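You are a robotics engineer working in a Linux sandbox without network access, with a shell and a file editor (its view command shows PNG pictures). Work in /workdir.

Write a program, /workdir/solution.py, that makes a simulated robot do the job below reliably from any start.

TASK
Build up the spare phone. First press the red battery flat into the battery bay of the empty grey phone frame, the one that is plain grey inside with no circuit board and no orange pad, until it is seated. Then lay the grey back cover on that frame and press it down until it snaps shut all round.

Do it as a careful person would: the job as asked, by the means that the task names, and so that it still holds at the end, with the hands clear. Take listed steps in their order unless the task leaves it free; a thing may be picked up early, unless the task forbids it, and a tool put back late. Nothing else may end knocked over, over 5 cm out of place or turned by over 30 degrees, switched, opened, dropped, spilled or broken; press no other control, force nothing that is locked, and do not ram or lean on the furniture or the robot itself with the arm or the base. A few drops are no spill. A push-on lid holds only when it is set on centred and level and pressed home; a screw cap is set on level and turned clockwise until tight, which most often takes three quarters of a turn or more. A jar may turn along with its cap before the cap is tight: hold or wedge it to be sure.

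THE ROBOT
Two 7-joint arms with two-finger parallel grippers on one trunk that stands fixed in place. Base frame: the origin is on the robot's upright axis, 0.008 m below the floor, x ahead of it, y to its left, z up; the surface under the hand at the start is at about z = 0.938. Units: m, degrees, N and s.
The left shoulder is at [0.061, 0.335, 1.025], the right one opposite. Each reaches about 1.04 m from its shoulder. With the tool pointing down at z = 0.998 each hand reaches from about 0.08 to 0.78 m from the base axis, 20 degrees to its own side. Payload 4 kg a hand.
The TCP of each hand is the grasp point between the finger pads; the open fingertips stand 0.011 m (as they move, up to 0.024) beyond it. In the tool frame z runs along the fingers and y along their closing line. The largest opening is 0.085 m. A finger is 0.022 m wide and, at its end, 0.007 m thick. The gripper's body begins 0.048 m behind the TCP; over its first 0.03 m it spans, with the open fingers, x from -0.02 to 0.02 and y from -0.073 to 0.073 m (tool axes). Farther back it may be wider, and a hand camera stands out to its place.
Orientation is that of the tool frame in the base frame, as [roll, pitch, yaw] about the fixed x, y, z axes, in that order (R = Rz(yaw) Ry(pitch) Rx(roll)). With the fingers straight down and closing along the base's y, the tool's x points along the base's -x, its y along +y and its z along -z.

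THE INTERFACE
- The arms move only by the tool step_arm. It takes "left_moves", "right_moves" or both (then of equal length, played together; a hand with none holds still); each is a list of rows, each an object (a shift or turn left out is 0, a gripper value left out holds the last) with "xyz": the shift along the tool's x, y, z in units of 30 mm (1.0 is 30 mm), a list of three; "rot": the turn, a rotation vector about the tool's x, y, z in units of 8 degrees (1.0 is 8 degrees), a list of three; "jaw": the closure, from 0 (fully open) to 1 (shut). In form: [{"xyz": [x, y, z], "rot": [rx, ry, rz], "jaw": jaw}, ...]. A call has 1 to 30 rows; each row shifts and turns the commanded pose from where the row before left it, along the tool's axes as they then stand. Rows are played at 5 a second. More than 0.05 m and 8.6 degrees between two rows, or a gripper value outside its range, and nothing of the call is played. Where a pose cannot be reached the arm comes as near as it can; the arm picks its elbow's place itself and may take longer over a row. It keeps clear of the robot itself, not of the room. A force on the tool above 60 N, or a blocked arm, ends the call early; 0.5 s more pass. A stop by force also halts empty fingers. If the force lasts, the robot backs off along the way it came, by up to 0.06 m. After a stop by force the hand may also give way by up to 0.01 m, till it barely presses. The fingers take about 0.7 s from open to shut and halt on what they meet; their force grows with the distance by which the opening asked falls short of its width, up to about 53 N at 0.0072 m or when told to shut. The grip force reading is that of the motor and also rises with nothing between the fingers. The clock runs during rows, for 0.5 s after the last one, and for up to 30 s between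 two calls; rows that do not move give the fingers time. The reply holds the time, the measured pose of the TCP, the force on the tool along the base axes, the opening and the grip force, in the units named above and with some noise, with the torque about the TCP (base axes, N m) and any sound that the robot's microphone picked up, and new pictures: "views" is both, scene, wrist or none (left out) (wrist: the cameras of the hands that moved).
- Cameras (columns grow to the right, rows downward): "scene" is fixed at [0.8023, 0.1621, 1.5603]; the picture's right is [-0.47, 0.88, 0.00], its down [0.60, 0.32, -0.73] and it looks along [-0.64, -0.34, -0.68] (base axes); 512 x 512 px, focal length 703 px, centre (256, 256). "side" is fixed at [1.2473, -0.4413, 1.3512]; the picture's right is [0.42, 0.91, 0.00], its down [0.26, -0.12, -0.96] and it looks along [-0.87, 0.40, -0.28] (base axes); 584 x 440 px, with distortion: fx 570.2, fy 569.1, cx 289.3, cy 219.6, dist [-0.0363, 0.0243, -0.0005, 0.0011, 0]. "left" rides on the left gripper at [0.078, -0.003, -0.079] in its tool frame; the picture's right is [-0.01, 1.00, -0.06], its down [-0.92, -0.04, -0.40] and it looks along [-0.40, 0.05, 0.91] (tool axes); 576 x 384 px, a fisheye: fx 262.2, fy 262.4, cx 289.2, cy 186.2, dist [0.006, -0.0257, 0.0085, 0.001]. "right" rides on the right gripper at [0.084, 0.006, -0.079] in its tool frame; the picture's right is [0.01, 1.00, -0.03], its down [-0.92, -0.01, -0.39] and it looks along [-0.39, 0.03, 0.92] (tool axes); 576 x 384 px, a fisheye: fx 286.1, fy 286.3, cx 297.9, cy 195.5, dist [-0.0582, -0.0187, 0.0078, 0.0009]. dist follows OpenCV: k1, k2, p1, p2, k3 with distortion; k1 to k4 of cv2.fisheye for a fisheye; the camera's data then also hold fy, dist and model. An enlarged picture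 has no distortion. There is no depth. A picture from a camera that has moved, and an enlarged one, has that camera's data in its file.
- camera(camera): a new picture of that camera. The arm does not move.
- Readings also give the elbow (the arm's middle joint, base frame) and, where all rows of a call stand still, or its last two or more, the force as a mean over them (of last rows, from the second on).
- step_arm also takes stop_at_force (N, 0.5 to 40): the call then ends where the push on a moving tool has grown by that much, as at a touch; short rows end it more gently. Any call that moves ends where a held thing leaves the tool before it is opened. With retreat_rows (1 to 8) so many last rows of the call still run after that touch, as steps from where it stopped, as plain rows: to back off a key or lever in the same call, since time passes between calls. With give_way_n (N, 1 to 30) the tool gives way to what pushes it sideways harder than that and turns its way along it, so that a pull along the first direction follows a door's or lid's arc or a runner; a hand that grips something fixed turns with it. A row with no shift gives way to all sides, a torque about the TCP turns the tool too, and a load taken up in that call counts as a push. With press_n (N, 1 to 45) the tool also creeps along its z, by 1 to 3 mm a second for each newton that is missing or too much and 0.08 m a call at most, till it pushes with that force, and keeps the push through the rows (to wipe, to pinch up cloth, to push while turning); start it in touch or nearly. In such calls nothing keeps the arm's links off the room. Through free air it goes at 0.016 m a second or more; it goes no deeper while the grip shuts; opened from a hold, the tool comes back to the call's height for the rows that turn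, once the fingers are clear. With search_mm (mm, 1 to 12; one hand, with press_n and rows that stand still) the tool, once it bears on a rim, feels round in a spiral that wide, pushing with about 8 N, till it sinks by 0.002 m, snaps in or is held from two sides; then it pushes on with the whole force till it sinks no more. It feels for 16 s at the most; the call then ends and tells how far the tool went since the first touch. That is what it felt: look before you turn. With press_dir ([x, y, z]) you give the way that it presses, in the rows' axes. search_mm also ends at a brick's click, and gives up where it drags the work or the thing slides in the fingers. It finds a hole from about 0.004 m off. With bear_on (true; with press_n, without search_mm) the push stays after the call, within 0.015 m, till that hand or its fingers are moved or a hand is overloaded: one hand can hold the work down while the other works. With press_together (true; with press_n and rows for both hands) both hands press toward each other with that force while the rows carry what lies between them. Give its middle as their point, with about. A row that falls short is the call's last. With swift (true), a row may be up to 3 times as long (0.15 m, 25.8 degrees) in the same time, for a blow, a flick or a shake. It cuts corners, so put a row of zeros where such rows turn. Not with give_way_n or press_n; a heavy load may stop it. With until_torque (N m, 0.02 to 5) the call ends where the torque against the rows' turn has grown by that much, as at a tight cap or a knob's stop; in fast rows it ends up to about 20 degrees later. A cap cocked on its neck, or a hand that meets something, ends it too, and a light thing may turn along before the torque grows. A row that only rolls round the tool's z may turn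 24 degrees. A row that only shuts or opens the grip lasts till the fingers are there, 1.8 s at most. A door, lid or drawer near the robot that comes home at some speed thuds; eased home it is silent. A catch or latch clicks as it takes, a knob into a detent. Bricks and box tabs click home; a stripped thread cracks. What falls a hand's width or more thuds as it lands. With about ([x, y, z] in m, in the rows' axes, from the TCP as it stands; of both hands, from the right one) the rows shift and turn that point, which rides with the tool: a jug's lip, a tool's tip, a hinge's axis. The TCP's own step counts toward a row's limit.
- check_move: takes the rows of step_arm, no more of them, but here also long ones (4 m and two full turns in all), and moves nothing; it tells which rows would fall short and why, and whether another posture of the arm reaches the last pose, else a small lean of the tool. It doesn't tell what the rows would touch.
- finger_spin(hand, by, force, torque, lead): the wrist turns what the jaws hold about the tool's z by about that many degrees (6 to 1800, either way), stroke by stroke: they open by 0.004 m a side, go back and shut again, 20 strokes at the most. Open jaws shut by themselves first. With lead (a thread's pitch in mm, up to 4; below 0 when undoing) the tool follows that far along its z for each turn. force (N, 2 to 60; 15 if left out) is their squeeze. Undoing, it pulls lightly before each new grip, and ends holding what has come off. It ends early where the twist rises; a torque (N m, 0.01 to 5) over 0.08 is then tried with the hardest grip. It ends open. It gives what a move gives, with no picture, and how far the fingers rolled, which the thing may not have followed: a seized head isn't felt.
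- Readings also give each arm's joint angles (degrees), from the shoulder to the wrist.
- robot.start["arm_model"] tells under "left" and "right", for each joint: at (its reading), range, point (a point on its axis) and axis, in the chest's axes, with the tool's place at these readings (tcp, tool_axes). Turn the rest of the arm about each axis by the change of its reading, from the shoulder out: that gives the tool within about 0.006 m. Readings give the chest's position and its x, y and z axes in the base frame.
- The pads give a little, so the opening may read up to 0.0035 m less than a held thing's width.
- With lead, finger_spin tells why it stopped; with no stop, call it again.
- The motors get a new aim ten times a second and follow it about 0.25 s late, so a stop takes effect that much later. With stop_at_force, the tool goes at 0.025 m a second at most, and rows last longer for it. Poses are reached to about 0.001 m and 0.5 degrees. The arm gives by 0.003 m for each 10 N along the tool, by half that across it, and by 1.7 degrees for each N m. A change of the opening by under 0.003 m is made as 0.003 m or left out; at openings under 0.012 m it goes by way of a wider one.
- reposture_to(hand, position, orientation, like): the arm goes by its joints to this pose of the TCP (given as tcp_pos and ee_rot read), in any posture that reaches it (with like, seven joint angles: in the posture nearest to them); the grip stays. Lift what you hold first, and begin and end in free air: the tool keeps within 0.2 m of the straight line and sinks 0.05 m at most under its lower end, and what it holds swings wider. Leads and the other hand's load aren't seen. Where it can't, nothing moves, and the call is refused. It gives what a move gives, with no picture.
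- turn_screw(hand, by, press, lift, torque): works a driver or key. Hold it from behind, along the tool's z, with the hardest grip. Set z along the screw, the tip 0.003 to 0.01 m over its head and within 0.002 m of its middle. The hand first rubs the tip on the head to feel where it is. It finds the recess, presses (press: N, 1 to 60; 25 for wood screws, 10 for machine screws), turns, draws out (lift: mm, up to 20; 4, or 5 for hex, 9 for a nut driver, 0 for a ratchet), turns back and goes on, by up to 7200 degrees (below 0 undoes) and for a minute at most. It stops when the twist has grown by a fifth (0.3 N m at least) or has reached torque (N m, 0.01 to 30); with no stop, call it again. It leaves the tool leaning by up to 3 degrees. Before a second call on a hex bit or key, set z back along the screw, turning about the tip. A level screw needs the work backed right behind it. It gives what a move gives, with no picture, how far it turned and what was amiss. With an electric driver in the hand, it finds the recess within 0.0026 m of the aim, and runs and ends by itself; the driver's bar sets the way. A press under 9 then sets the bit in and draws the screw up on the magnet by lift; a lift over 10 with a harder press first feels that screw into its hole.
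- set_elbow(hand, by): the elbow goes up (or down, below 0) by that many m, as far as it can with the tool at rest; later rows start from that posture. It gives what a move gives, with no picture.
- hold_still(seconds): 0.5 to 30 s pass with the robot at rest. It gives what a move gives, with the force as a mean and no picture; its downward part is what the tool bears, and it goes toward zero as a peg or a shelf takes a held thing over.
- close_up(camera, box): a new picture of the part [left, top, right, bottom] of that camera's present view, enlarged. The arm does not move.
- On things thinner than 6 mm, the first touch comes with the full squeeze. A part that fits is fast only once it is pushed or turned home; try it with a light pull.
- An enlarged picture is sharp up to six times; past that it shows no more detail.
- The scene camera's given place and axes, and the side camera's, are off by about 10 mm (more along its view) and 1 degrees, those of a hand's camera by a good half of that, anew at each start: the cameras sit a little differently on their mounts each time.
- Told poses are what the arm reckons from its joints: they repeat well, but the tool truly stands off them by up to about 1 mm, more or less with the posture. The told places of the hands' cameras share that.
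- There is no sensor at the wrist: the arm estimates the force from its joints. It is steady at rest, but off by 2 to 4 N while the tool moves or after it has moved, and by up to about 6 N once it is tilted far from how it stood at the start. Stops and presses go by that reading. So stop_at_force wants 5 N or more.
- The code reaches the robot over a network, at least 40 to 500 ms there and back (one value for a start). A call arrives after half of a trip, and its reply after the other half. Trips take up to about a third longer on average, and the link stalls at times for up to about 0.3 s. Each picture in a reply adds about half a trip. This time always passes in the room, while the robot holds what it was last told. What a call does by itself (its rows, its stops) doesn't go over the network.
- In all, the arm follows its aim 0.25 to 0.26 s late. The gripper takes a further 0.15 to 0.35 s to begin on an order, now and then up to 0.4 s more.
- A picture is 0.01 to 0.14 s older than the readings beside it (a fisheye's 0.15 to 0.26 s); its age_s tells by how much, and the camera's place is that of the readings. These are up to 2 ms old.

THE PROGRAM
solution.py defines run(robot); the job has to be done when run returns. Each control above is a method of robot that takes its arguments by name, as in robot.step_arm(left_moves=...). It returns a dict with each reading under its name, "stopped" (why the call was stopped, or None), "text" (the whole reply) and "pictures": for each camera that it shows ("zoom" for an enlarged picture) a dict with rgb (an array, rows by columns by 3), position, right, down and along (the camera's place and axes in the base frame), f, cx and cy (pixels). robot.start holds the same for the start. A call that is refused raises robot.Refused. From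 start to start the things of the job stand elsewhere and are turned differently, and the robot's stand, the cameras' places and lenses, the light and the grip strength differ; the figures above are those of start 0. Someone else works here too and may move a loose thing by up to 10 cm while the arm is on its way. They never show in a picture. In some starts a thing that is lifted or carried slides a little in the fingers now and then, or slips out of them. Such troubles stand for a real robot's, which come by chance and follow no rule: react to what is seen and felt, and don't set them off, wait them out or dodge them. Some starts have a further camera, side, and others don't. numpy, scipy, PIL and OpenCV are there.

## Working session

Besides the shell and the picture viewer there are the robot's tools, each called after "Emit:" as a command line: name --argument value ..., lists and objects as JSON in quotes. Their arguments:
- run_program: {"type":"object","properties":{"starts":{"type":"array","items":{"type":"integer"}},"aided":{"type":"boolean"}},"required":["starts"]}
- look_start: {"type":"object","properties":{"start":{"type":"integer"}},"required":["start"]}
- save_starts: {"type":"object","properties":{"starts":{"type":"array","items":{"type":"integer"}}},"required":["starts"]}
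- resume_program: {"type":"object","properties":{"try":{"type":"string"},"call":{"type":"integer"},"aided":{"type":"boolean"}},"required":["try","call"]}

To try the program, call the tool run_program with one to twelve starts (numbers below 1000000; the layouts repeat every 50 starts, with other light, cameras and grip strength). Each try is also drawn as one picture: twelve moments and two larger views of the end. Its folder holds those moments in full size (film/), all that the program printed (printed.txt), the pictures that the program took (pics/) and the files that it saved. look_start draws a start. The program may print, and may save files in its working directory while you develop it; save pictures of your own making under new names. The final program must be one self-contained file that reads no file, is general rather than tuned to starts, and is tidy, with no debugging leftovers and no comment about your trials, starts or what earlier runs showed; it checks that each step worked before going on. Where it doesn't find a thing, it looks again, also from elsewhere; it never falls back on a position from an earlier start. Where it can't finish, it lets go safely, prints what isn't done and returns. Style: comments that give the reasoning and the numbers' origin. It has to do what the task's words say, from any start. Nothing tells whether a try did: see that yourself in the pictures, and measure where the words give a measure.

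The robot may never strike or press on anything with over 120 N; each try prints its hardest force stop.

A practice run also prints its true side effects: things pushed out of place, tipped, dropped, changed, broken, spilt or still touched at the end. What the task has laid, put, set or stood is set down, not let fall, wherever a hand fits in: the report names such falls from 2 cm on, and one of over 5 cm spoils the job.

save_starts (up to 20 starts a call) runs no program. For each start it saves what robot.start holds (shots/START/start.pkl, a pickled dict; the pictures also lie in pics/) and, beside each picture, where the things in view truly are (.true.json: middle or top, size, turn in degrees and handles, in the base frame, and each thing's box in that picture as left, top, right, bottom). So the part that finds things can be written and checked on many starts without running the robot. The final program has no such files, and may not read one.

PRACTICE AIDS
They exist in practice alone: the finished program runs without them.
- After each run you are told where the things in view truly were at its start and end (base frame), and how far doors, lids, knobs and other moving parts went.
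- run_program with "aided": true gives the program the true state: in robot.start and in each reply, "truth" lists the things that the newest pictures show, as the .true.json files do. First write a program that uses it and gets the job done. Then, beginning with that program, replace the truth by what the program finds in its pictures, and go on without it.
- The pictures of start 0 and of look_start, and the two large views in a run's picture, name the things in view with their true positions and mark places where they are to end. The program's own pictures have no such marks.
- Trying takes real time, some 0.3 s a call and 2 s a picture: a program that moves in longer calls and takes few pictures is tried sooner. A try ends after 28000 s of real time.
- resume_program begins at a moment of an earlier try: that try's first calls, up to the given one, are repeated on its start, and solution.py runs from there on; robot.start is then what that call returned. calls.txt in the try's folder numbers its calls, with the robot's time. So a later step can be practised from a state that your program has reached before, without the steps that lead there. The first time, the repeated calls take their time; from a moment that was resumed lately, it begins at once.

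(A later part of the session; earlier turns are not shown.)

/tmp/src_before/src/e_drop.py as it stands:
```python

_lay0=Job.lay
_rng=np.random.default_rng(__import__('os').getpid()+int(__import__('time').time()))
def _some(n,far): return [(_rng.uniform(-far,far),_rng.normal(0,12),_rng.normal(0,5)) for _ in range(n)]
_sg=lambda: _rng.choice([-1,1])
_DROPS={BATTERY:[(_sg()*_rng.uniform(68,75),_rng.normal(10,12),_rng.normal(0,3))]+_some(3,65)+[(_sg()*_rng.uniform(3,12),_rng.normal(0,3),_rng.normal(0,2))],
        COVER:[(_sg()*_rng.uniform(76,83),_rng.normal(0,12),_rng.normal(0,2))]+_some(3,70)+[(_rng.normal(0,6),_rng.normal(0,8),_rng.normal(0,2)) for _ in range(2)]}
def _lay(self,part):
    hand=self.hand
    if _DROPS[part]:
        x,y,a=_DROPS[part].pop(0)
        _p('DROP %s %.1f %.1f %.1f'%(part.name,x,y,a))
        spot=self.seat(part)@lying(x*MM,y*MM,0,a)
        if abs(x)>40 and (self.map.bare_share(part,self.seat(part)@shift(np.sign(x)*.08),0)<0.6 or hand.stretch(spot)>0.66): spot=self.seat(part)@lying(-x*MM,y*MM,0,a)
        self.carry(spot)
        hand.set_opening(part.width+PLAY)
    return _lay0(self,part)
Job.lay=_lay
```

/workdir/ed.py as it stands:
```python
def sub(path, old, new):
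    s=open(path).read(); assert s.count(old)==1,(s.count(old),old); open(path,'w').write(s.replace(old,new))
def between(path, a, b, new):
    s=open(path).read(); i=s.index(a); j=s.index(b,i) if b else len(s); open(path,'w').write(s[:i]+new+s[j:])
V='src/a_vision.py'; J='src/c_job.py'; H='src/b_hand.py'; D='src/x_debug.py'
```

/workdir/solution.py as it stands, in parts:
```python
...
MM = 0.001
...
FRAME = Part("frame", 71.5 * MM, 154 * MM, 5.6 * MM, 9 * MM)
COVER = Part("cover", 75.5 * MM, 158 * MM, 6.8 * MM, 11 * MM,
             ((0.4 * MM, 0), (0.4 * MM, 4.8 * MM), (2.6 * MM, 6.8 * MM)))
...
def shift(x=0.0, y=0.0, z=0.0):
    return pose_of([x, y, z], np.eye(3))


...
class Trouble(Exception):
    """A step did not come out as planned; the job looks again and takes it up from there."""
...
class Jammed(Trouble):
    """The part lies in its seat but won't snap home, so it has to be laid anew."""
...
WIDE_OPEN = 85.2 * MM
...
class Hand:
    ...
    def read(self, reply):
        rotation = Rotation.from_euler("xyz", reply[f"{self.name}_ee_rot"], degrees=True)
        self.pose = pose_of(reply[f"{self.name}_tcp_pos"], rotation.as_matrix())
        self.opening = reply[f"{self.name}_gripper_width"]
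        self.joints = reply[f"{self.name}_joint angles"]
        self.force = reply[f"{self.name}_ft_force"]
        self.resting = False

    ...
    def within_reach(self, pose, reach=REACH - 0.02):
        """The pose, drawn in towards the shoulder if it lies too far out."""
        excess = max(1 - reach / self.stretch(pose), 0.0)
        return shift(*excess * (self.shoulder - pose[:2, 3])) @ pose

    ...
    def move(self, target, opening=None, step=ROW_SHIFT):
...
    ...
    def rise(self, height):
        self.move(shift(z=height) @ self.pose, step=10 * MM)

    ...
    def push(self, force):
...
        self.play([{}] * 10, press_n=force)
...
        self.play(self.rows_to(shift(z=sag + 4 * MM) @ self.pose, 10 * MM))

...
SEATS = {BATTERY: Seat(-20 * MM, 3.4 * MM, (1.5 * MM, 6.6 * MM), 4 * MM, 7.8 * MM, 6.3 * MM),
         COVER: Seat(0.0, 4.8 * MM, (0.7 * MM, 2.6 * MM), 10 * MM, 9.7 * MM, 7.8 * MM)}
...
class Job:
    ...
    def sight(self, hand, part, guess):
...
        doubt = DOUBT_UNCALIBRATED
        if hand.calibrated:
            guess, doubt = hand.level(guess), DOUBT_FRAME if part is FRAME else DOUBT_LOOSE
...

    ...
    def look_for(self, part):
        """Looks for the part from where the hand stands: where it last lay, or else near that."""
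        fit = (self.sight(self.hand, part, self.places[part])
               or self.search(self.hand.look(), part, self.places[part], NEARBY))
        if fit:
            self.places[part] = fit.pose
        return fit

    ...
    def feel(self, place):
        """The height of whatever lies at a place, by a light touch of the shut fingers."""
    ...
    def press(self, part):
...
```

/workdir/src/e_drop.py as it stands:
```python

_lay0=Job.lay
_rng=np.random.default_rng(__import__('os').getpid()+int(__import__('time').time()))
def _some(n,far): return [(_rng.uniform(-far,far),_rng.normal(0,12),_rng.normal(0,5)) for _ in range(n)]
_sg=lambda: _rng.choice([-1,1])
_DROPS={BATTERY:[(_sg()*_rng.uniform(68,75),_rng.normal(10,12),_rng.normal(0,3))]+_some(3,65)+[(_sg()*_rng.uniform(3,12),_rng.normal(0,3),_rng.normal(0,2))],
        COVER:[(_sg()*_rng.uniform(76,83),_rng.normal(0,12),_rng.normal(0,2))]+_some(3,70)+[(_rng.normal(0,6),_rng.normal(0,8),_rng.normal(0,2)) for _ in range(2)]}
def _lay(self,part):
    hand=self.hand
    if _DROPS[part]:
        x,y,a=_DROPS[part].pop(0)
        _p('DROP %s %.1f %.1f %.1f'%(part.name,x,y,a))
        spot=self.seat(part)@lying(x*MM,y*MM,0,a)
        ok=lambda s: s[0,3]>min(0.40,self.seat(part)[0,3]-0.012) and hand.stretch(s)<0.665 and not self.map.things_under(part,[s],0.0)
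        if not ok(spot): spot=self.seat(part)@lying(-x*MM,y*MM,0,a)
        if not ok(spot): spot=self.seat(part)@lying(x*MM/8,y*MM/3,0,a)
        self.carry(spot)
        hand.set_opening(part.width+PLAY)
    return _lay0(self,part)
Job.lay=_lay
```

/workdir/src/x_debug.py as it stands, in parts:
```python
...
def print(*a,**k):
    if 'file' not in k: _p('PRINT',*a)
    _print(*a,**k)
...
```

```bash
        """Poses, a row apart, on the straight line from here to the target."""
        # The wrist goes the long way round rather than past half a turn, which keeps it off its stop.
        # Small corrections may go 15 degrees farther.
        start, wrist = self.pose, -self.side * self.joints[6]
        swing = wrap(yaw_of(target) - yaw_of(start))
        winding = wrist + wrap(self.winding(start) - wrist)
        winding += swing - self.bearing(target) + self.bearing(start)
        if abs(winding) > (195 if abs(swing) < 15 else 180):
            swing -= 360 * np.sign(winding)
        travel = target[:3, 3] - start[:3, 3]
        lean = Rotation.from_matrix((turn(swing) @ start)[:3, :3].T @ target[:3, :3]).as_rotvec()
        degrees = abs(swing) + np.degrees(np.linalg.norm(lean))
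        count = int(max(np.linalg.norm(travel) / step, degrees / ROW_TURN)) + 1
        return [pose_of(start[:3, 3] + share * travel,
                        (turn(share * swing) @ start @ twist([0, 0, 0, *(share * lean)]))[:3, :3])
                for share in np.linspace(0, 1, count + 1)]

    def rows_to(self, target, step=ROW_SHIFT):
        way, rows = self.way_to(target, step), []
        for before, after in zip(way, way[1:]):
            change = inverse(before) @ after
            spin = np.degrees(Rotation.from_matrix(change[:3, :3]).as_rotvec())
            rows.append({"xyz": (change[:3, 3] / ROW_SHIFT).tolist(), "rot": (spin / ROW_TURN).tolist()})
        return rows

    def move(self, target, opening=None, step=ROW_SHIFT):
        """Goes to the target, and makes up for it if it ends farther off than the arm's usual 1 mm."""
        for _ in range(3):
            rows = self.rows_to(target, step)
            if opening is not None:
                rows[0]["jaw"] = 1 - opening / WIDE_OPEN
            stopped = self.play(rows + SETTLE)
            miss = np.linalg.norm(target[:3, 3] - self.pose[:3, 3])
            if "left the tool" in str(stopped):  # A part that was let go has come off a pad.
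                stopped = None
            elif stopped or miss < 1.5 * MM:
                break
        if stopped or miss > 5 * MM:
            raise Trouble(f"the {self.name} hand did not get there ({stopped or 'out of reach'})")

    def rise(self, height):
        self.move(shift(z=height) @ self.pose, step=10 * MM)

    def set_opening(self, opening):
        """Sets the opening, and gives the gripper the 0.75 s that it may take to begin."""
        self.play([{"jaw": 1 - opening / WIDE_OPEN}] * 3 + SETTLE)

    def touch(self):
        """Goes straight down until it meets something, and tells the fingertips' height there."""
        # It aims far enough under the table to be sure of the force. At 1.3 mm a row, the stop's
        # delay adds only some 3 N.
        depth = self.tip_height + (6 * MM if self.calibrated else 30 * MM)
        rows = self.rows_to(shift(z=-depth) @ self.pose, 1.3 * MM)
        stopped = self.play(rows, stop_at_force=TOUCH_FORCE)
        if "force" not in str(stopped):
            raise Trouble(f"the {self.name} hand met nothing on its way down ({stopped})")
        return self.tip_height

    def push(self, force):
        """Pushes straight down from a touch for two seconds, and lifts off again."""
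        self.play([{}] * 10, press_n=force)
        sag = max(self.force[2], 0.0) / STIFFNESS
        self.play(self.rows_to(shift(z=sag + 4 * MM) @ self.pose, 10 * MM))

    def stand_by(self, x, y):
        """Goes high over (x, y), with y counted to its own side, and straightens the elbow up."""
        # At this height the fingers are clear of all that stands on the table. With the camera on the
        # robot's side, they don't hide the table's near half either.
        if self.tip_height < 30 * MM:
            self.rise(40 * MM)
        bearing = self.bearing(shift(x, y * self.side))
        target = down(x, y * self.side, TABLE + 0.265, bearing - 150 * self.side)
        # An elbow that has wandered aside costs reach. The way by joints may sink by 0.05 m, so it
        # begins 0.15 m up.
        if self.joints[1] < 0 or abs(self.joints[2]) > 40:
            if self.tip_height < 0.14:
                self.move(shift(z=0.15 - self.tip_height) @ self.within_reach(self.pose, 0.55))
            try:
                self.read(self.robot.reposture_to(
                    hand=self.name, position=target[:3, 3].tolist(), orientation=[180, 0, yaw_of(target)],
                    like=[-self.side * bearing, 20, 0, 52, 0, 108, 150]))
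            except self.robot.Refused as refusal:
                print(f"The {self.name} arm keeps its posture: {refusal}")
        self.move(target, WIDE_OPEN)

    def come_to_rest(self):
        """A picture is up to 0.26 s older than the pose told with it, so the hand stands still first."""
        if not self.resting:
            self.play(SETTLE)
            self.resting = True

    def view(self, picture):
        # Told poses are rounded; the mean over all pictures gives the camera's place on the tool finely.
        self.camera_readings.append(inverse(self.pose) @ camera_pose(picture))
        self.camera_in_tool = np.mean(self.camera_readings, axis=0)
        return View(picture, self)

    def look(self):
        self.come_to_rest()
        return self.view(self.robot.camera(camera=self.name)["pictures"][self.name])

    def zoom(self, part, pose, margin):
        """An enlarged picture of where the part should lie, or None if that is out of view."""
        self.come_to_rest()
        points = np.reshape([footprint(part, pose @ shift(z=z), margin, 2 * MM)
                             for z in (0, FRAME.height + part.height)], (-1, 3))
        seen = apply(inverse(self.pose @ self.camera_in_tool @ self.mount), points)
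        # The enlarged picture is a straightened one that takes in the box's corners, so each side of
        # the box is set where the fisheye shows that side's farthest corner.
        slopes = np.clip(seen[:, :2] / np.maximum(seen[:, 2:], MM), -1.5, 1.5)
        far_x, far_y = np.abs(slopes).max(axis=0)
        sides = [np.diag(to_pixels(self.lens, np.array([[x, far_y, 1], [far_x, y, 1]])))
                 for x, y in (slopes.min(axis=0), slopes.max(axis=0))]
        low, high = np.clip(sides, 0, self.lens["rgb"].shape[1::-1])
        if min(high - low) < 16:
            return None
        reply = self.robot.close_up(camera=self.name, box=[int(v) for v in (*low, *high)])
        return self.view(reply["pictures"]["zoom"])
E
cat > src/c_job.py <<'E'


# -------------------------------------------------------------------------------------------- The job

# How each part sits on the frame; heights count from the table and follow from the parts' shapes.
#   along    the seat's middle, along the frame
#   wall     how high the part's upright side reaches, by which alone it can be held
#   landing  where its underside stops when it is lowered rightly. With the battery, the fingers stop on
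#            the frame's rim (5.6 mm). The cover sinks to 1.7 mm, or sticks on the rim at 3.5 mm and
#            more. Beside the frame, either would go down to 0.
#   gap      how far from the seat its corners may be seen. The bay has 2 mm of play a side. The cover
#            hides the frame and may have drawn it along, so there the heights decide.
#   loose    its top is lower than this when it lies in the seat (battery 6.9 mm, cover 8.7 mm)
#   home     and lower than this when it has snapped (5.7 mm, 7.4 mm)
Seat = namedtuple("Seat", "along wall landing gap loose home")
SEATS = {BATTERY: Seat(-20 * MM, 3.4 * MM, (1.5 * MM, 6.6 * MM), 4 * MM, 7.8 * MM, 6.3 * MM),
         COVER: Seat(0.0, 4.8 * MM, (0.7 * MM, 2.6 * MM), 10 * MM, 9.7 * MM, 7.8 * MM)}
# A top that is felt lower than this is the empty bay, or the battery on the bare table.
LOWEST_TOP = 4.4 * MM
# Push fits take up to about 36 N, and 45 N is the most that the arm presses with. Gently first.
PRESS_FORCES = (20, 36, 45)

FINGERTIPS = Part("fingertips", 22 * MM, 22 * MM)
# Round a part the fingers open by PLAY more than its width; to hold it they ask for SQUEEZE less,
# which gives some 25 N.
PLAY, SQUEEZE = 7 * MM, 3.3 * MM
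# The pads' ends are rounded and get no hold on less of a wall than this.
LEAST_HOLD = 1.2 * MM
# The least and the ample room beside a part for a finger, 7 mm thick, and its half of the play.
FINGER_ROOM = (11.5 * MM, 15 * MM)
# Where along a part it may be gripped; the battery's length allows 30 mm either way.
GRASP_OFFSETS = np.arange(-30, 31, 3) * MM
# Parts are carried low, so that one that slips falls only a little: LOW clears the frame with a part
# on top (12.4 mm), HIGH the small things that stand about, such as a dish (20 mm).
LOW, HIGH = 14 * MM, 27 * MM

# Where the hands stand to look the table over, one place after the other while a part is missing, and
# where a hand waits while the other works; y counts to each hand's own side.
VANTAGES = [(0.45, 0.15), (0.55, 0.15), (0.37, 0.15), (0.48, 0.30)]
PARKED = (0.45, 0.47)
# Stands for the calibration: the wrist's winding, then mm back from, beside and above the part. They
# spread over the wrist's easy range and over the picture. The last one is a spare.
CALIBRATION_STANDS = [(-125, 20, 55, 105), (-40, 35, -55, 75), (40, 20, -55, 95), (125, 35, 55, 75),
                      (80, 40, 0, 110), (-80, 40, 0, 110)]
# A part that has gone is first looked for this far round: someone may move it by 0.1 m.
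NEARBY = 0.13
# When a part is given up. Slips are counted apart, since they tell nothing against trying again.
MOST_FAILURES, MOST_SLIPS = 16, 40

# How far a guessed pose may be off: mm along, then degrees about the part's x, y and z. The frame lies
# flat on the table; the others may lie propped on it; a held part can only slide along the pads.
DOUBT_UNCALIBRATED = (10, 10, 10, 2, 2, 5)
DOUBT_FRAME = (10, 10, 1.5, 0.3, 0.3, 5)
DOUBT_LOOSE = (10, 10, 4, 2, 4, 5)
DOUBT_HELD = (1, 3, 1, 2, 0.4, 1)


def hindrance(part, pose, obstacles):
    """How high above the part's underside the obstacles would hold the fingers up, by grasp offset."""
    x, y, z = apply(inverse(pose), obstacles).T
    gap = np.abs(x) - part.width / 2
    height = z * (gap > 0) * np.interp(gap, FINGER_ROOM, (1, 0))
    half_finger = FINGERTIPS.width / 2 + 2 * MM
    return np.array([height[np.abs(y - offset) < half_finger].max(initial=0) for offset in GRASP_OFFSETS])


class Job:
    """The work in hand: what is still to do, where the parts last lay, and which hand is at work."""

    def __init__(self, robot):
        self.hands = [Hand(robot, "left"), Hand(robot, "right")]
        self.hand, self.facing = self.hands[0], 90
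        self.to_do = [BATTERY, COVER]
        self.places, self.map = {}, None
        # A ValueError is what a fit raises that breaks down on an odd picture.
        self.mishaps = (Trouble, robot.Refused, ValueError)

    def seat(self, part):
        return self.places[FRAME] @ shift(y=SEATS[part].along)

    def on_frame(self, part):
        """Whether the part, as last seen, overlaps the frame."""
        if part not in self.places or FRAME not in self.places:
            return False
        return covers(FRAME, self.places[FRAME], footprint(part, self.places[part], 0.0, MM), -2 * MM).any()

    # Finding the parts

    def sight(self, hand, part, guess):
        """The part's fit in an enlarged picture of the guessed place, or None."""
        doubt = DOUBT_UNCALIBRATED
        if hand.calibrated:
            guess, doubt = hand.level(guess), DOUBT_FRAME if part is FRAME else DOUBT_LOOSE
        return recognise(hand.zoom(part, guess, CLOSE_RANGE), part, guess, doubt)

    def search(self, view, part, around, radius):
        """Goes through the six best outlines of the part's size in a wide picture, and looks closely."""
        hand = view.hand
        around, tried = lying(*around[:2, 3], hand.table, 0), []
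        for guess in rough_places(view, part, around, radius, np.arange(0, 180, 3), 2.5 * MM,
                                  6 * MM if hand.calibrated else 20 * MM, count=6):
            if len(tried) == 6 or any(distance(guess, other) < 20 * MM for other in tried):
                continue
            tried.append(guess)
            out_of_reach = min(other.stretch(guess) for other in self.hands) > REACH + 0.03
            if out_of_reach or foreign_share(view, part, guess) > MOST_FOREIGN[part] + 0.25:
                continue
            fit = self.sight(hand, part, guess)
            # A closed phone looks like the cover but for its camera hole. That test is left out where
            # the cover is known to lie, since the frame may show through the hole there.
            familiar = part in self.places and distance(guess, self.places[part]) < 60 * MM
            if fit and (part is not COVER or familiar or hole_is_empty(fit.view, fit.pose)):
                return fit
        return None

    def survey(self):
        """Looks the whole table over with both hands' cameras, from other places too if need be."""
        wanted, found, overview = [FRAME, *self.to_do], {}, None
        for vantage in VANTAGES:
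            # The hand that is farther over to the other's side makes way first.
            for hand in sorted(self.hands, key=lambda hand: hand.pose[1, 3] * hand.side):
                hand.stand_by(*vantage)
            views = [hand.look() for hand in self.hands]
            overview = overview or views
            for part in wanted:
                for view in views[::-1] if part is COVER else views:
                    if part not in found:
                        fit = self.search(view, part, shift(x=0.12) @ view.camera, 0.27)
                        if fit:
                            found[part] = self.places[part] = fit.pose
            frame_known = FRAME in found or self.on_frame(self.to_do[0])  # A dropped part may hide it.
            if frame_known and all(part in found for part in self.to_do):
                break
        height = np.median([place[2, 3] for place in found.values()] or TABLE)
        self.map = TableMap(overview, self.places, height)
        for part in (FRAME, self.to_do[0]):
            if part not in self.places:
                raise Trouble(f"the {part.name} is nowhere to be seen")

    def look_for(self, part):
        """Looks for the part from where the hand stands: where it last lay, or else near that."""
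        fit = (self.sight(self.hand, part, self.places[part])
               or self.search(self.hand.look(), part, self.places[part], NEARBY))
        if fit:
            self.places[part] = fit.pose
        return fit

    def find(self, part):
        fit = self.look_for(part)
        if not fit:
            raise Trouble(f"the {part.name} is no longer where it was")
        return fit

    def inspect(self, part):
        """Measures the part from right above, following it if it has been moved."""
        hand = self.hand
        for _ in range(3):
            # From 40 mm up and 22 mm back, the camera sees the whole part past the open fingers.
            place = self.places[part]
            above = over(hand.level(place), self.facing, 40 * MM, WIDE_OPEN) @ shift(x=-22 * MM)
            hand.move(hand.within_reach(above), WIDE_OPEN)
            fit = self.find(part)
            if corner_gap(part, fit.pose, place) < 15 * MM:
                return fit
        raise Trouble(f"the {part.name} keeps moving")

    def free_place(self, part, near, margin, hands):
        """The nearest place in the hands' reach where the part would lie on bare table."""
        shifts = sorted(grid(np.eye(4), 0.24, 0.24, 8 * MM).reshape(-1, 3), key=np.linalg.norm)
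        for room in (margin, margin / 2):
            for offset in shifts:
                place = shift(*offset) @ self.hand.level(near)
                if (all(hand.stretch(place) < REACH - 0.03 for hand in hands)
                        and self.map.bare_share(part, place, room) == 1):
                    return place
        raise Trouble(f"there is no free place for the {part.name}")

    # Getting a hand ready

    def choose(self, *places):
        """The hand, and the way round, that serves these places with most ease; None if none can."""
        # While a dropped part hides the frame, only the hand that measured the frame knows its place.
        bound = self.hand.calibrated and self.on_frame(self.to_do[0])
        options = []
        for hand in [self.hand] if bound else self.hands:
            stretch = max(hand.stretch(place) for place in places)
            for facing in (90, -90):
                # In metres of stretch: the arm is at ease up to 0.55 m and less exact near its full
                # reach; the wrist is at ease up to 150 degrees; a calibrated hand saves a minute.
                winding = max(abs(hand.winding(place @ turn(facing))) for place in places)
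                cost = max(stretch, 0.55) + max(stretch - 0.63, 0)
                cost += 0.0001 * winding + 0.004 * max(winding - 150, 0)
                cost -= hand.calibrated * (0.1 if hand is self.hand else 0.08)
                if stretch < REACH or len(places) == 1:
                    options.append((cost, hand, facing))
        return min(options, key=lambda option: option[0])[1:] if options else None

    def call_up(self, choice, target):
        """Gets the other hand out of the way, and this one's camera calibrated on the target."""
        self.hand, self.facing = choice
        for other in self.hands:
            if other is not self.hand and other.pose[1, 3] * other.side < PARKED[1] - 0.02:
                other.stand_by(*PARKED)
        if not self.hand.calibrated:
            self.calibrate(target)

    def feel_table(self, near):
        """How much higher than thought the table is, by a touch on a bare spot."""
        hand = self.hand
        spot = self.free_place(FINGERTIPS, near, 22 * MM, [hand])
        yaw = hand.bearing(spot) + hand.winding(hand.pose)
        hand.move(over(lying(*spot[:3, 3], yaw), 0, 45 * MM, 0.0), 0.0)
        hand.rise(-23 * MM)  # This leaves twice the error of the height as seen.
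        height = hand.touch()
        hand.rise(45 * MM)
        return height

    def calibrate(self, part):
        """Finds the table's height, and the camera's true place from five views of the part."""
        hand, fits = self.hand, {}
        for stand in CALIBRATION_STANDS + CALIBRATION_STANDS[::-1]:
            if len(fits) == 5 or stand in fits:
                continue
            winding, back, aside, height = stand
            place = self.places[part]
            above = down(*place[:2, 3], place[2, 3] + height * MM, hand.bearing(place) + winding * hand.side)
            hand.move(hand.within_reach(above @ shift(-back * MM, aside * MM)), WIDE_OPEN)
            fit = self.look_for(part)
            if fit and distance(fit.pose, place) < 25 * MM:
                fits[stand] = fit
            elif fit:  # That is more than the camera can be off: the part has been moved.
                fits.clear()
        if len(fits) < 4:
            raise Trouble(f"the {part.name} was not seen from enough sides to check the camera")

        # Of two touches the lower counts, in case one meets something flat that looks like table.
        place = self.places[part]
        hand.table = place[2, 3]
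        hand.table += min(self.feel_table(place @ shift(x=aside)) for aside in (-0.1, 0.1))

        # The views should agree to under a pixel; one that doesn't is left out.
        mount, place, worst = solve_mount(list(fits.values()), hand.table)
        if worst > 0.2 * MM:
            solutions = [solve_mount(rest, hand.table) for rest in combinations(fits.values(), len(fits) - 1)]
            mount, place, worst = min(solutions, key=lambda solution: solution[2])
        if worst > 0.3 * MM:
            raise Trouble(f"the views of the {part.name} do not agree")
        hand.mount, hand.calibrated, self.places[part] = mount, True, place

    # Picking up

    def surroundings(self, part, fit):
        """Points on the foreign things that a fit's picture shows beside the part."""
        area = (self.hand.level(fit.pose), part.width / 2 + 22 * MM, 45 * MM, 1 * MM)
        things = grid(*area)[clutter(fit.view, *area)[0]] + [0, 0, FRAME.height]
        for own in {FRAME, *self.to_do} & self.places.keys():
            things = things[~covers(own, self.places[own], things, 9 * MM)]  # With their shadows.
        return things

    def other_tops(self, part):
        """Points on the tops of the job's other parts; the bay is no obstacle while it is empty."""
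        tops = [np.empty((0, 3))]
        for other in {FRAME, *self.to_do} & self.places.keys() - {part}:
            top = footprint(other, self.hand.level(self.places[other], other.height), 0.0, MM).reshape(-1, 3)
            tops.append(top[~covers(BAY, self.seat(part), top, 0.0)] if part is BATTERY else top)
        return np.vstack(tops)

    def straddle(self, part, grasp):
        """Lowers the open fingers round the part, and tells how high on it they met the ground."""
        hand, opening = self.hand, part.width + PLAY
        hand.move(over(grasp, self.facing, 26 * MM, opening), opening)
        hand.move(over(grasp, self.facing, 20 * MM, opening))  # A short move ends more exactly.
        return hand.touch() + hand.table - grasp[2, 3]

    def pick(self, part, hindrance_ahead=0.0):
        """Grips the part by its long sides and lifts it; if that can't be done, it pushes it free."""
        hand = self.hand
        fit = self.inspect(part)
        propped = self.on_frame(part) or fit.pose[2, 3] > hand.table + 2 * MM
        place = fit.pose if propped else hand.level(fit.pose)

        # Room for the fingers here counts most, then room at the frame, then nearness to the middle.
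        obstacles = np.vstack([self.surroundings(part, fit), self.other_tops(part)])
        cost = 10 * hindrance(part, place, obstacles) + 2 * hindrance_ahead + np.abs(GRASP_OFFSETS) / 8
        grasp = place @ shift(y=GRASP_OFFSETS[cost.argmin()])

        # The parts are so thin that the fingers feel for the ground and close half a millimetre above it.
        ground = self.straddle(part, grasp)
        if ground < SEATS[part].wall - LEAST_HOLD:
            tips = max(ground, 0.5 * MM) if propped else ground + 0.5 * MM
            hold = over(grasp, self.facing, tips, part.width)
            hand.rise(hold[2, 3] - hand.pose[2, 3])
            hand.set_opening(part.width - SQUEEZE)
            if hand.grips(part):
                hand.load = Load(part, inverse(hold) @ shift(z=0.0 if propped else ground) @ place, place)
                hand.snapped = False
                hand.rise(LOW - 4 * MM if propped else LOW)
                return
            hand.rise(2 * MM)
            hand.set_opening(part.width + PLAY)
        if part is BATTERY and corner_gap(part, place, self.seat(part)) < 16 * MM:
            self.sweep_into_bay()
        else:
            self.shove(part, place, obstacles)
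        hand.rise(25 * MM)
        raise Displaced(f"the {part.name} had to be pushed to a better place")

    def sweep_into_bay(self):
        """Slides a battery that lies half in its bay the rest of the way, with the inside of a finger."""
        hand = self.hand
        place, bay = hand.level(self.places[BATTERY]), hand.level(self.seat(BATTERY))
        aside, along = (inverse(bay) @ place)[:2, 3]
        goal, above_rim = bay @ shift(-np.sign(aside) * (PLAY / 2 + MM), along), FRAME.height + 0.8 * MM
        self.straddle(BATTERY, place)
        hand.rise(above_rim - hand.tip_height)
        hand.move(over(goal, self.facing, above_rim, hand.opening), step=3 * MM)

    def shove(self, part, place, obstacles):
        """Pushes the part by one edge, the shortest free way to where the fingers can get round it."""
        hand, options = self.hand, []
        obstacles = np.vstack([obstacles, self.map.things + [0, 0, 20 * MM]])
        high = apply(inverse(place), obstacles)[:, 2] > 2 * MM
        in_the_way = obstacles[high & ~covers(part, place, obstacles, 0.0)]
        least_bare = self.map.bare_share(part, place, 0.0) - 0.3  # This keeps it on the table.
        for way in np.array([(0, 1, 0), (0, -1, 0), (1, 0, 0), (-1, 0, 0)]):
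            # The shut fingers set out behind the edge. They may ride over a floor of other things as
            # long as they still catch that edge.
            edge = place @ shift(*-way * [part.width / 2, part.length / 2, 0])
            behind, floor = hand.level(edge) @ shift(*-way * 15 * MM), hand.table
            heading = hand.level(place)[:3, :3] @ way
            for stroke in np.arange(0, 125, 5) * MM:
                finger, goal = shift(*heading * stroke) @ behind, shift(*heading * stroke) @ place
                floor = obstacles[covers(FINGERTIPS, finger, obstacles, 1 * MM), 2].max(initial=floor)
                if (floor > edge[2, 3] + 2 * MM or covers(part, goal, in_the_way, -8 * MM).any()
                        or max(hand.stretch(finger), hand.stretch(goal)) > REACH
                        or self.map.bare_share(part, goal, 0.0) < least_bare):
                    break
                # If no one stroke makes room, the longest opens the most ways for the next.
                roomy = hindrance(part, goal, obstacles)[1:-1].min() < 0.5 * MM
                if stroke > 12 * MM:
                    travel = heading * (stroke + 6 * MM)  # The fingers meet the edge after 6 mm.
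                    options.append((stroke if roomy else 1 - stroke, behind, floor, goal, travel))
        if not options:
            raise Trouble(f"the {part.name} is hemmed in")
        _, behind, floor, goal, travel = min(options, key=lambda option: option[0])
        hand.rise(max(floor - hand.table - self.feel(behind), 0.0) + 0.8 * MM)
        self.places[part] = goal
        hand.move(shift(*travel) @ hand.pose, step=5 * MM)

    # Carrying and laying

    def carry(self, place):
        """Takes the load to just above a place."""
        hand = self.hand
        part, in_tool, _ = hand.load
        to_tool = inverse(in_tool)
        way = [pose @ in_tool for pose in hand.way_to(hand.level(place, LOW) @ to_tool)]
        height = HIGH if self.map.things_under(part, way, 8 * MM) else LOW
        if way[0][2, 3] < hand.table + height - 3 * MM:
            hand.move(hand.level(way[0], height) @ to_tool)
        hand.move(hand.level(place, height) @ to_tool)

    def check_load(self):
        """Measures how the load sits in the fingers, as it may have slid."""
        hand = self.hand
        part, in_tool, _ = hand.load
        view = hand.zoom(part, hand.pose @ in_tool, 12 * MM)
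        fit = recognise(view, part, view.tool @ in_tool, DOUBT_HELD)
        if not fit:
            hand.play(SETTLE)  # A new reading tells whether it has dropped out altogether.
            raise Trouble(f"the {part.name} does not sit properly in the fingers")
        hand.load = hand.load._replace(in_tool=inverse(view.tool) @ fit.pose)

    def look_past_load(self):
        """Measures the load and the frame from one stand, so that the arm's own error drops out."""
        # The load is held beside the frame, far enough for the camera to see past the finger, and if
        # possible over bare table, against which its edges show best.
        hand, frame = self.hand, self.places[FRAME]
        part, in_tool, _ = hand.load
        aside = part.width / 2 + FRAME.width / 2 + 28 * MM
        places = [frame @ shift(x, y * MM) for x in (-aside, aside) for y in range(-90, 91, 15)]
        frame_in_view = [place for place in places if 0 < (in_tool @ inverse(place) @ frame)[0, 3] < 60 * MM]

        def merit(place):
            too_far = max(hand.stretch(place) - REACH + 0.02, 0)
            return (self.map.bare_share(part, place, 10 * MM) - 20 * too_far
                    - 3 * distance(place, frame) - distance(place, hand.pose) / 3)

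        self.carry(hand.within_reach(max(frame_in_view, key=merit)))
        self.check_load()
        self.find(FRAME)

    def lower(self, place, tolerance):
        """Lowers the load on to a place, and tells how high above the table it came to rest."""
        hand = self.hand
        part, in_tool, _ = hand.load
        # The aim is put right in small steps down, above the frame's rim. Of an error under 1 mm only
        # three fifths are taken out at a time, lest the arm hunt to and fro.
        for height in np.linspace(11, 7.5, 6) * MM:
            error = inverse(hand.level(place)) @ hand.pose @ in_tool
            kept = 0.4 if np.linalg.norm(error[:2, 3]) < 1 * MM else 0.0
            aim = hand.level(place, height) @ lying(*kept * error[:2, 3], 0, kept * yaw_of(error))
            hand.move(aim @ inverse(in_tool))
            if corner_gap(part, hand.pose @ in_tool, hand.level(place)) < tolerance:
                break
        hand.touch()
        return (hand.pose @ in_tool)[2, 3] - hand.table

    def release(self):
        hand = self.hand
        part, in_tool, _ = hand.load
        self.places[part], hand.load = hand.pose @ in_tool, None
        hand.set_opening(part.width + PLAY)
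        hand.rise(30 * MM)

    def set_down(self, near, hands):
        """Lays the load on the bare table, with room for the fingers, where these hands reach it."""
        place = self.free_place(self.hand.load.part, near, 16 * MM, hands)
        self.carry(place)
        self.lower(place, 3 * MM)
        self.release()

    def lay(self, part):
        """Lowers the held part into its seat, and lets go only when the height shows that it is in."""
        # Rubbing about on the rim would drag the light frame along. So a part that sticks is lifted
        # and lowered anew, later also a little to each side, in steps of the cover's 0.6 mm of play.
        hand = self.hand
        lowest, highest = SEATS[part].landing
        tolerance = 0.35 * MM if part is COVER else 0.8 * MM
        for spread in (0, 0.6 * MM, 1.2 * MM):
            self.look_past_load()
            self.carry(self.seat(part))
            for x, y in [(0, 0), (0, 1), (0, -1), (1, 0), (-1, 0)][:5 if spread else 2]:
                height = self.lower(self.seat(part) @ shift(x * spread, y * spread), tolerance)
                if (height > lowest and min(height, hand.tip_height) < highest) or hand.snapped:
                    self.release()
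                    return
                if height <= lowest:  # It met the table: the frame has been moved.
                    break
                hand.rise(10 * MM - height)
            hand.rise(5 * MM)
        raise Blocked(f"the {part.name} does not go down into place")

    # Pressing home

    def feel(self, place):
        """The height of whatever lies at a place, by a light touch of the shut fingers."""
        hand, place = self.hand, self.hand.level(place)
        is_open = hand.opening > 5 * MM
        clear = 22 * MM if is_open else 13 * MM
        if hand.tip_height < clear - 2 * MM:
            hand.rise(clear - hand.tip_height)
        if is_open:
            hand.move(over(place, self.facing, clear, 0.0))
            hand.set_opening(0.0)
        hand.move(over(place, self.facing, 15 * MM, 0.0))
        return hand.touch()

    def rests_in_seat(self, part):
        """Whether the part lies in its seat, ready to be pressed; if so, the fingers stay on it."""
        hand = self.hand
        place = self.inspect(part).pose
        frame = self.sight(hand, FRAME, self.places[FRAME])
        if frame:
            self.places[FRAME] = frame.pose
        # With one edge on the rim, a part falls by over 3 mm towards the other.
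        slope = (np.abs(place[2, :2]) * [part.width, part.length]).max()
        askew = corner_gap(part, place, self.seat(part)) > SEATS[part].gap or slope > 3 * MM
        if askew and not hand.snapped:
            return False
        if LOWEST_TOP < self.feel(place) < SEATS[part].loose:
            return True
        hand.rise(25 * MM)
        return False

    def press(self, part):
        """Presses the middle and then both ends, ever harder, until it has snapped and lies flush."""
        hand = self.hand
        for along in (0, -0.28, 0.28):  # So far out, the fingertips still lie wholly on the battery.
            spot = self.places[part] @ shift(y=along * part.length)
            if along:
                self.feel(spot)
            for force in PRESS_FORCES:
                hand.push(force)
                # Once the snap has been heard, the touch is allowed its scatter of 0.4 mm.
                flush = LOWEST_TOP < self.feel(spot) < SEATS[part].home + 0.4 * MM * hand.snapped
                if flush and hand.snapped:
                    break
            if not flush:
                raise Jammed(f"the {part.name} does not snap home")
        hand.rise(25 * MM)
        if part is COVER and not hand.snapped:
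            # On the bare table the cover would feel just as flush, but the frame would be in sight.
            hand.move(shift(z=0.12) @ hand.within_reach(hand.pose, 0.55), WIDE_OPEN)
            if self.look_for(FRAME):
                raise Trouble("the cover lies beside the frame")
        hand.snapped = False

    # The course of the job

    def check_frame(self, part, blocked):
        """Tells what beside the frame would hinder the fingers; if they were blocked, it makes room."""
        fit = self.inspect(FRAME)
        things = self.surroundings(FRAME, fit)
        ahead = hindrance(part, self.seat(part), things)
        if blocked and ahead.min() > 1 * MM:
            self.shove(FRAME, self.hand.level(fit.pose), np.vstack([things, self.other_tops(FRAME)]))
            raise Trouble("the frame had to be pushed clear of what lies beside it")
        return ahead

    def install(self, part, last_trouble):
        """Takes the part from wherever it now lies into its seat, and presses it home."""
        if not self.choose(self.places[part], self.seat(part)):
            # Neither hand reaches both, so one lays the part ready for the other.
            self.call_up(self.choose(self.places[part]), part)
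            self.pick(part)
            self.set_down(self.places[part], self.hands)
        self.call_up(self.choose(self.places[part], self.seat(part)) or self.choose(self.seat(part)), FRAME)
        stacked = self.on_frame(part)
        if isinstance(last_trouble, Jammed) or not (stacked and self.rests_in_seat(part)):
            self.pick(part, 0.0 if stacked else self.check_frame(part, isinstance(last_trouble, Blocked)))
            self.lay(part)
            if not self.rests_in_seat(part):
                raise Trouble(f"the {part.name} lies askew on the frame")
        self.press(part)

    def let_go(self):
        """Empties the hand: lays a held part back on the table, or just opens after a slip."""
        hand = self.hand
        if hand.load and hand.grips(hand.load.part):
            self.set_down(hand.load.origin, [hand])
        elif hand.load:
            self.release()

    def complete(self, part):
        """Keeps at one part, looking again after each trouble; tells whether it was pressed home."""
        trouble, failures, slips = None, 0, 0
        while failures < MOST_FAILURES and slips < MOST_SLIPS:
            try:
                self.let_go()
                if isinstance(trouble, Displaced):
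                    self.inspect(part)
                elif trouble or part not in self.places:
                    self.survey()
                self.install(part, trouble)
                return True
            except self.mishaps as error:
                print(f"Looking again: {error}.")
                trouble = error
            if isinstance(trouble, Slipped):
                slips += 1
            else:
                failures += 1
                if failures % 4 == 0 and not self.on_frame(part):  # The calibration may be at fault.
                    self.hand.calibrated = False
        return False

    def withdraw(self):
        """Sets down whatever is still held and takes both hands clear."""
        for step in (self.let_go, *(partial(hand.stand_by, *PARKED) for hand in self.hands)):
            try:
                step()
            except self.mishaps as error:
                print(f"While taking the hands clear: {error}.")


def run(robot):
    job = Job(robot)
    while job.to_do and job.complete(job.to_do[0]):
        done = job.to_do.pop(0)
        print(f"The {done.name} is pressed home.")
    for part in job.to_do:
        print(f"Not done: the {part.name} is not pressed home.")
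    job.withdraw()
E
sed -i "s/_wrap(None,'hole_detail')/_wrap(None,'hole_is_empty')/" src/x_debug.py
sed -i 's/inverse(view.camera)@pose))\*f.edges.weights/inverse(view.camera)@pose))/' dat.py
sh build.sh && wc solution.py && awk 'length>110{print FILENAME": "FNR": "length}' solution.py
cat > astdiff.py <<'E'
import ast,difflib,sys
def norm(p):
    t=ast.parse(''.join(open(f'{p}/{f}.py').read() for f in ('a_vision','b_hand','c_job')))
    out={}
    def walk(n,pre):
        for c in n.body:
            if isinstance(c,ast.ClassDef): walk(c,c.name+'.')
            elif isinstance(c,ast.FunctionDef):
                if ast.get_docstring(c): c.body=c.body[1:]
                out[pre+c.name]=ast.unparse(c)
            elif isinstance(c,ast.Assign): out[ast.unparse(c.targets[0])]=ast.unparse(c)
    walk(t,''); return out
a,b=norm('old'),norm('src')
for k in dict.fromkeys([*a,*b]):
    if a.get(k)!=b.get(k):
        print('##',k)
        for l in difflib.ndiff(a.get(k,'').split('\n'),b.get(k,'').split('\n')):
            if l[0] in '+-' and l[1:].strip(): print(l[0],l[1:].strip()[:150])
E
python3 astdiff.py | grep '^##' | tr '\n' ' '
cat > t33.py <<'E'
exec(open('lg.py').read().split("if __name")[0])
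import os
from multiprocessing import Pool
def one(n):
    out=[]
    for i,e in enumerate(rlog(n)):
        f=recognise(e['view'],e['P'],e['guess'],e['doubts'][0]); p=f and f.pose
        out.append(np.inf if (p is None)!=(e['pose'] is None) else 0 if p is None else np.abs(p-e['pose']).max())
    return n,len(out),max(out)
if __name__=='__main__':
    for l in Pool(2).map(one,[r for r in sorted(os.listdir('runs')) if r>='030']): print(l)
E
python3 t33.py; sh build.sh src/x_debug.py
```

```text
 1403  9714 72266 solution.py
## Part ## FRAME ## LOGO ## RINGS ## View.contrast ## find_outlines ## outline ## find_edges ## find_rings ## find_logo ## misses ## fit_part ## top_end_sign ## foreign_share ## hole_detail ## recognise ## solve_mount ## clutter ## TableMap.bare_share ## Hand.read ## Hand.play ## Hand.way_to ## Hand.push ## Hand.stand_by ## Hand.zoom ## BAY ## FINGERTIPS ## hindrance ## Job.__init__ ## Job.on_frame ## Job.sight ## Job.search ## Job.survey ## Job.free_place ## Job.calibrate ## Job.choose ## Job.other_tops ## Job.pick ## Job.sweep_into_bay ## Job.shove ## Job.lower ## Job.set_down ## Job.look_past_load ## Job.lay ## Job.hover ## Job.feel ## Job.rests_in_seat ## Job.press ## Job.install ## Job.let_go ## Job.complete ## Job.withdraw ## run ## footprint ## DARK ## hole_is_empty ## CLOSE_RANGE ## LOWEST_TOP ## PRESS_FORCES ('030_start50', 25, np.float64(0.0))
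('030_start58', 30, np.float64(0.0))
('030_start60', 22, np.float64(0.0))
('030_start61', 21, 0)
('030_start63', 25, np.float64(0.0))
('030_start64', 20, np.float64(0.0))
('030_start65', 20, np.float64(0.0))
('030_start66', 25, np.float64(0.0))
('031_start102', 67, np.float64(0.0))
('031_start68', 49, 0)
('031_start69', 63, np.float64(0.0))
```

```bash
cd /workdir && python3 - <<'E'
exec(open('ed.py').read())
between(J,"    def press(self, part):","    # The course of the job",'''    def press(self, part):
        """Presses the middle and then both ends, ever harder, until it has snapped and lies flush."""
        hand, tops = self.hand, {}
        for along in (0, -0.28, 0.28):  # So far out, the fingertips still lie wholly on the battery.
            spot = self.places[part] @ shift(y=along * part.length)
            if along:
                self.feel(spot)
            for force in PRESS_FORCES:
                hand.push(force)
                tops[along] = self.feel(spot)
                # Once the snap has been heard, the touch is allowed its scatter of 0.5 mm.
                flush = LOWEST_TOP < tops[along] < SEATS[part].home + 0.5 * MM * hand.snapped
                if flush and hand.snapped:
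                    break
            if not flush:
                raise Jammed(f"the {part.name} does not snap home")
        hand.rise(25 * MM)
        if part is COVER and not hand.snapped:
            # On the bare table the cover would feel just as flush, but the frame would be in sight.
            hand.move(shift(z=0.12) @ hand.within_reach(hand.pose, 0.55), WIDE_OPEN)
            if self.look_for(FRAME):
                raise Trouble("the cover lies beside the frame")
        print(f"The {part.name} is pressed home, {'with' if hand.snapped else 'without'} a snap; its top is "
              f"{min(tops.values()) / MM:.1f} to {max(tops.values()) / MM:.1f} mm above the table.")
        hand.snapped = False

''')
sub(J,'''        done = job.to_do.pop(0)
        print(f"The {done.name} is pressed home.")
''','''        job.to_do.pop(0)
''')
E
sh build.sh; cat > lint.py <<'E'
import ast,builtins,re,symtable
src=open('solution.py').read(); t=ast.parse(src)
top=symtable.symtable(src,'s','exec'); g={s.get_name() for s in top.get_symbols() if s.is_assigned() or s.is_imported() or s.is_namespace()}
def walk(tb):
    for s in tb.get_symbols():
        if s.is_global() and s.get_name() not in g and not hasattr(builtins,s.get_name()): print('undefined',tb.get_name(),s.get_name())
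    for c in tb.get_children(): walk(c)
walk(top)
loads={n.id for n in ast.walk(t) if isinstance(n,ast.Name) and isinstance(n.ctx,ast.Load)}
attrs={n.attr for n in ast.walk(t) if isinstance(n,ast.Attribute) and isinstance(n.ctx,ast.Load)}
print('unused globals',g-loads)
print('unused attrs',{n.attr for n in ast.walk(t) if isinstance(n,ast.Attribute) and isinstance(n.ctx,ast.Store)}-attrs)
defs={n.name for n in ast.walk(t) if isinstance(n,ast.FunctionDef)}|{n.attr for n in ast.walk(t) if isinstance(n,ast.Attribute) and isinstance(n.ctx,ast.Store)}
print('unknown attrs',{n.attr for n in ast.walk(t) if isinstance(n,ast.Attribute) and isinstance(n.value,ast.Name) and n.value.id in('self','hand','view','job')}-defs)
for f in ast.walk(t):
    if isinstance(f,ast.FunctionDef):
        if f.name not in loads|attrs: print('unused def',f.name)
        st={n.id for n in ast.walk(f) if isinstance(n,ast.Name) and isinstance(n.ctx,ast.Store)}|{a.arg for a in f.args.args}
        ld={n.id for n in ast.walk(f) if isinstance(n,ast.Name) and isinstance(n.ctx,ast.Load)}
        if st-ld-{'_'}: print('unused local',f.name,st-ld)
print([i+1 for i,l in enumerate(src.split('\n')) if len(l)>110])
E
python3 lint.py; sh build.sh src/e_drop.py src/x_debug.py
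```

```text
unused globals {'run'}
unused attrs set()
unknown attrs {'STEP'}
unused def run
unused def __init__
unused def __init__
unused def __init__
unused def __init__
unused local sight {'self'}
[]
```

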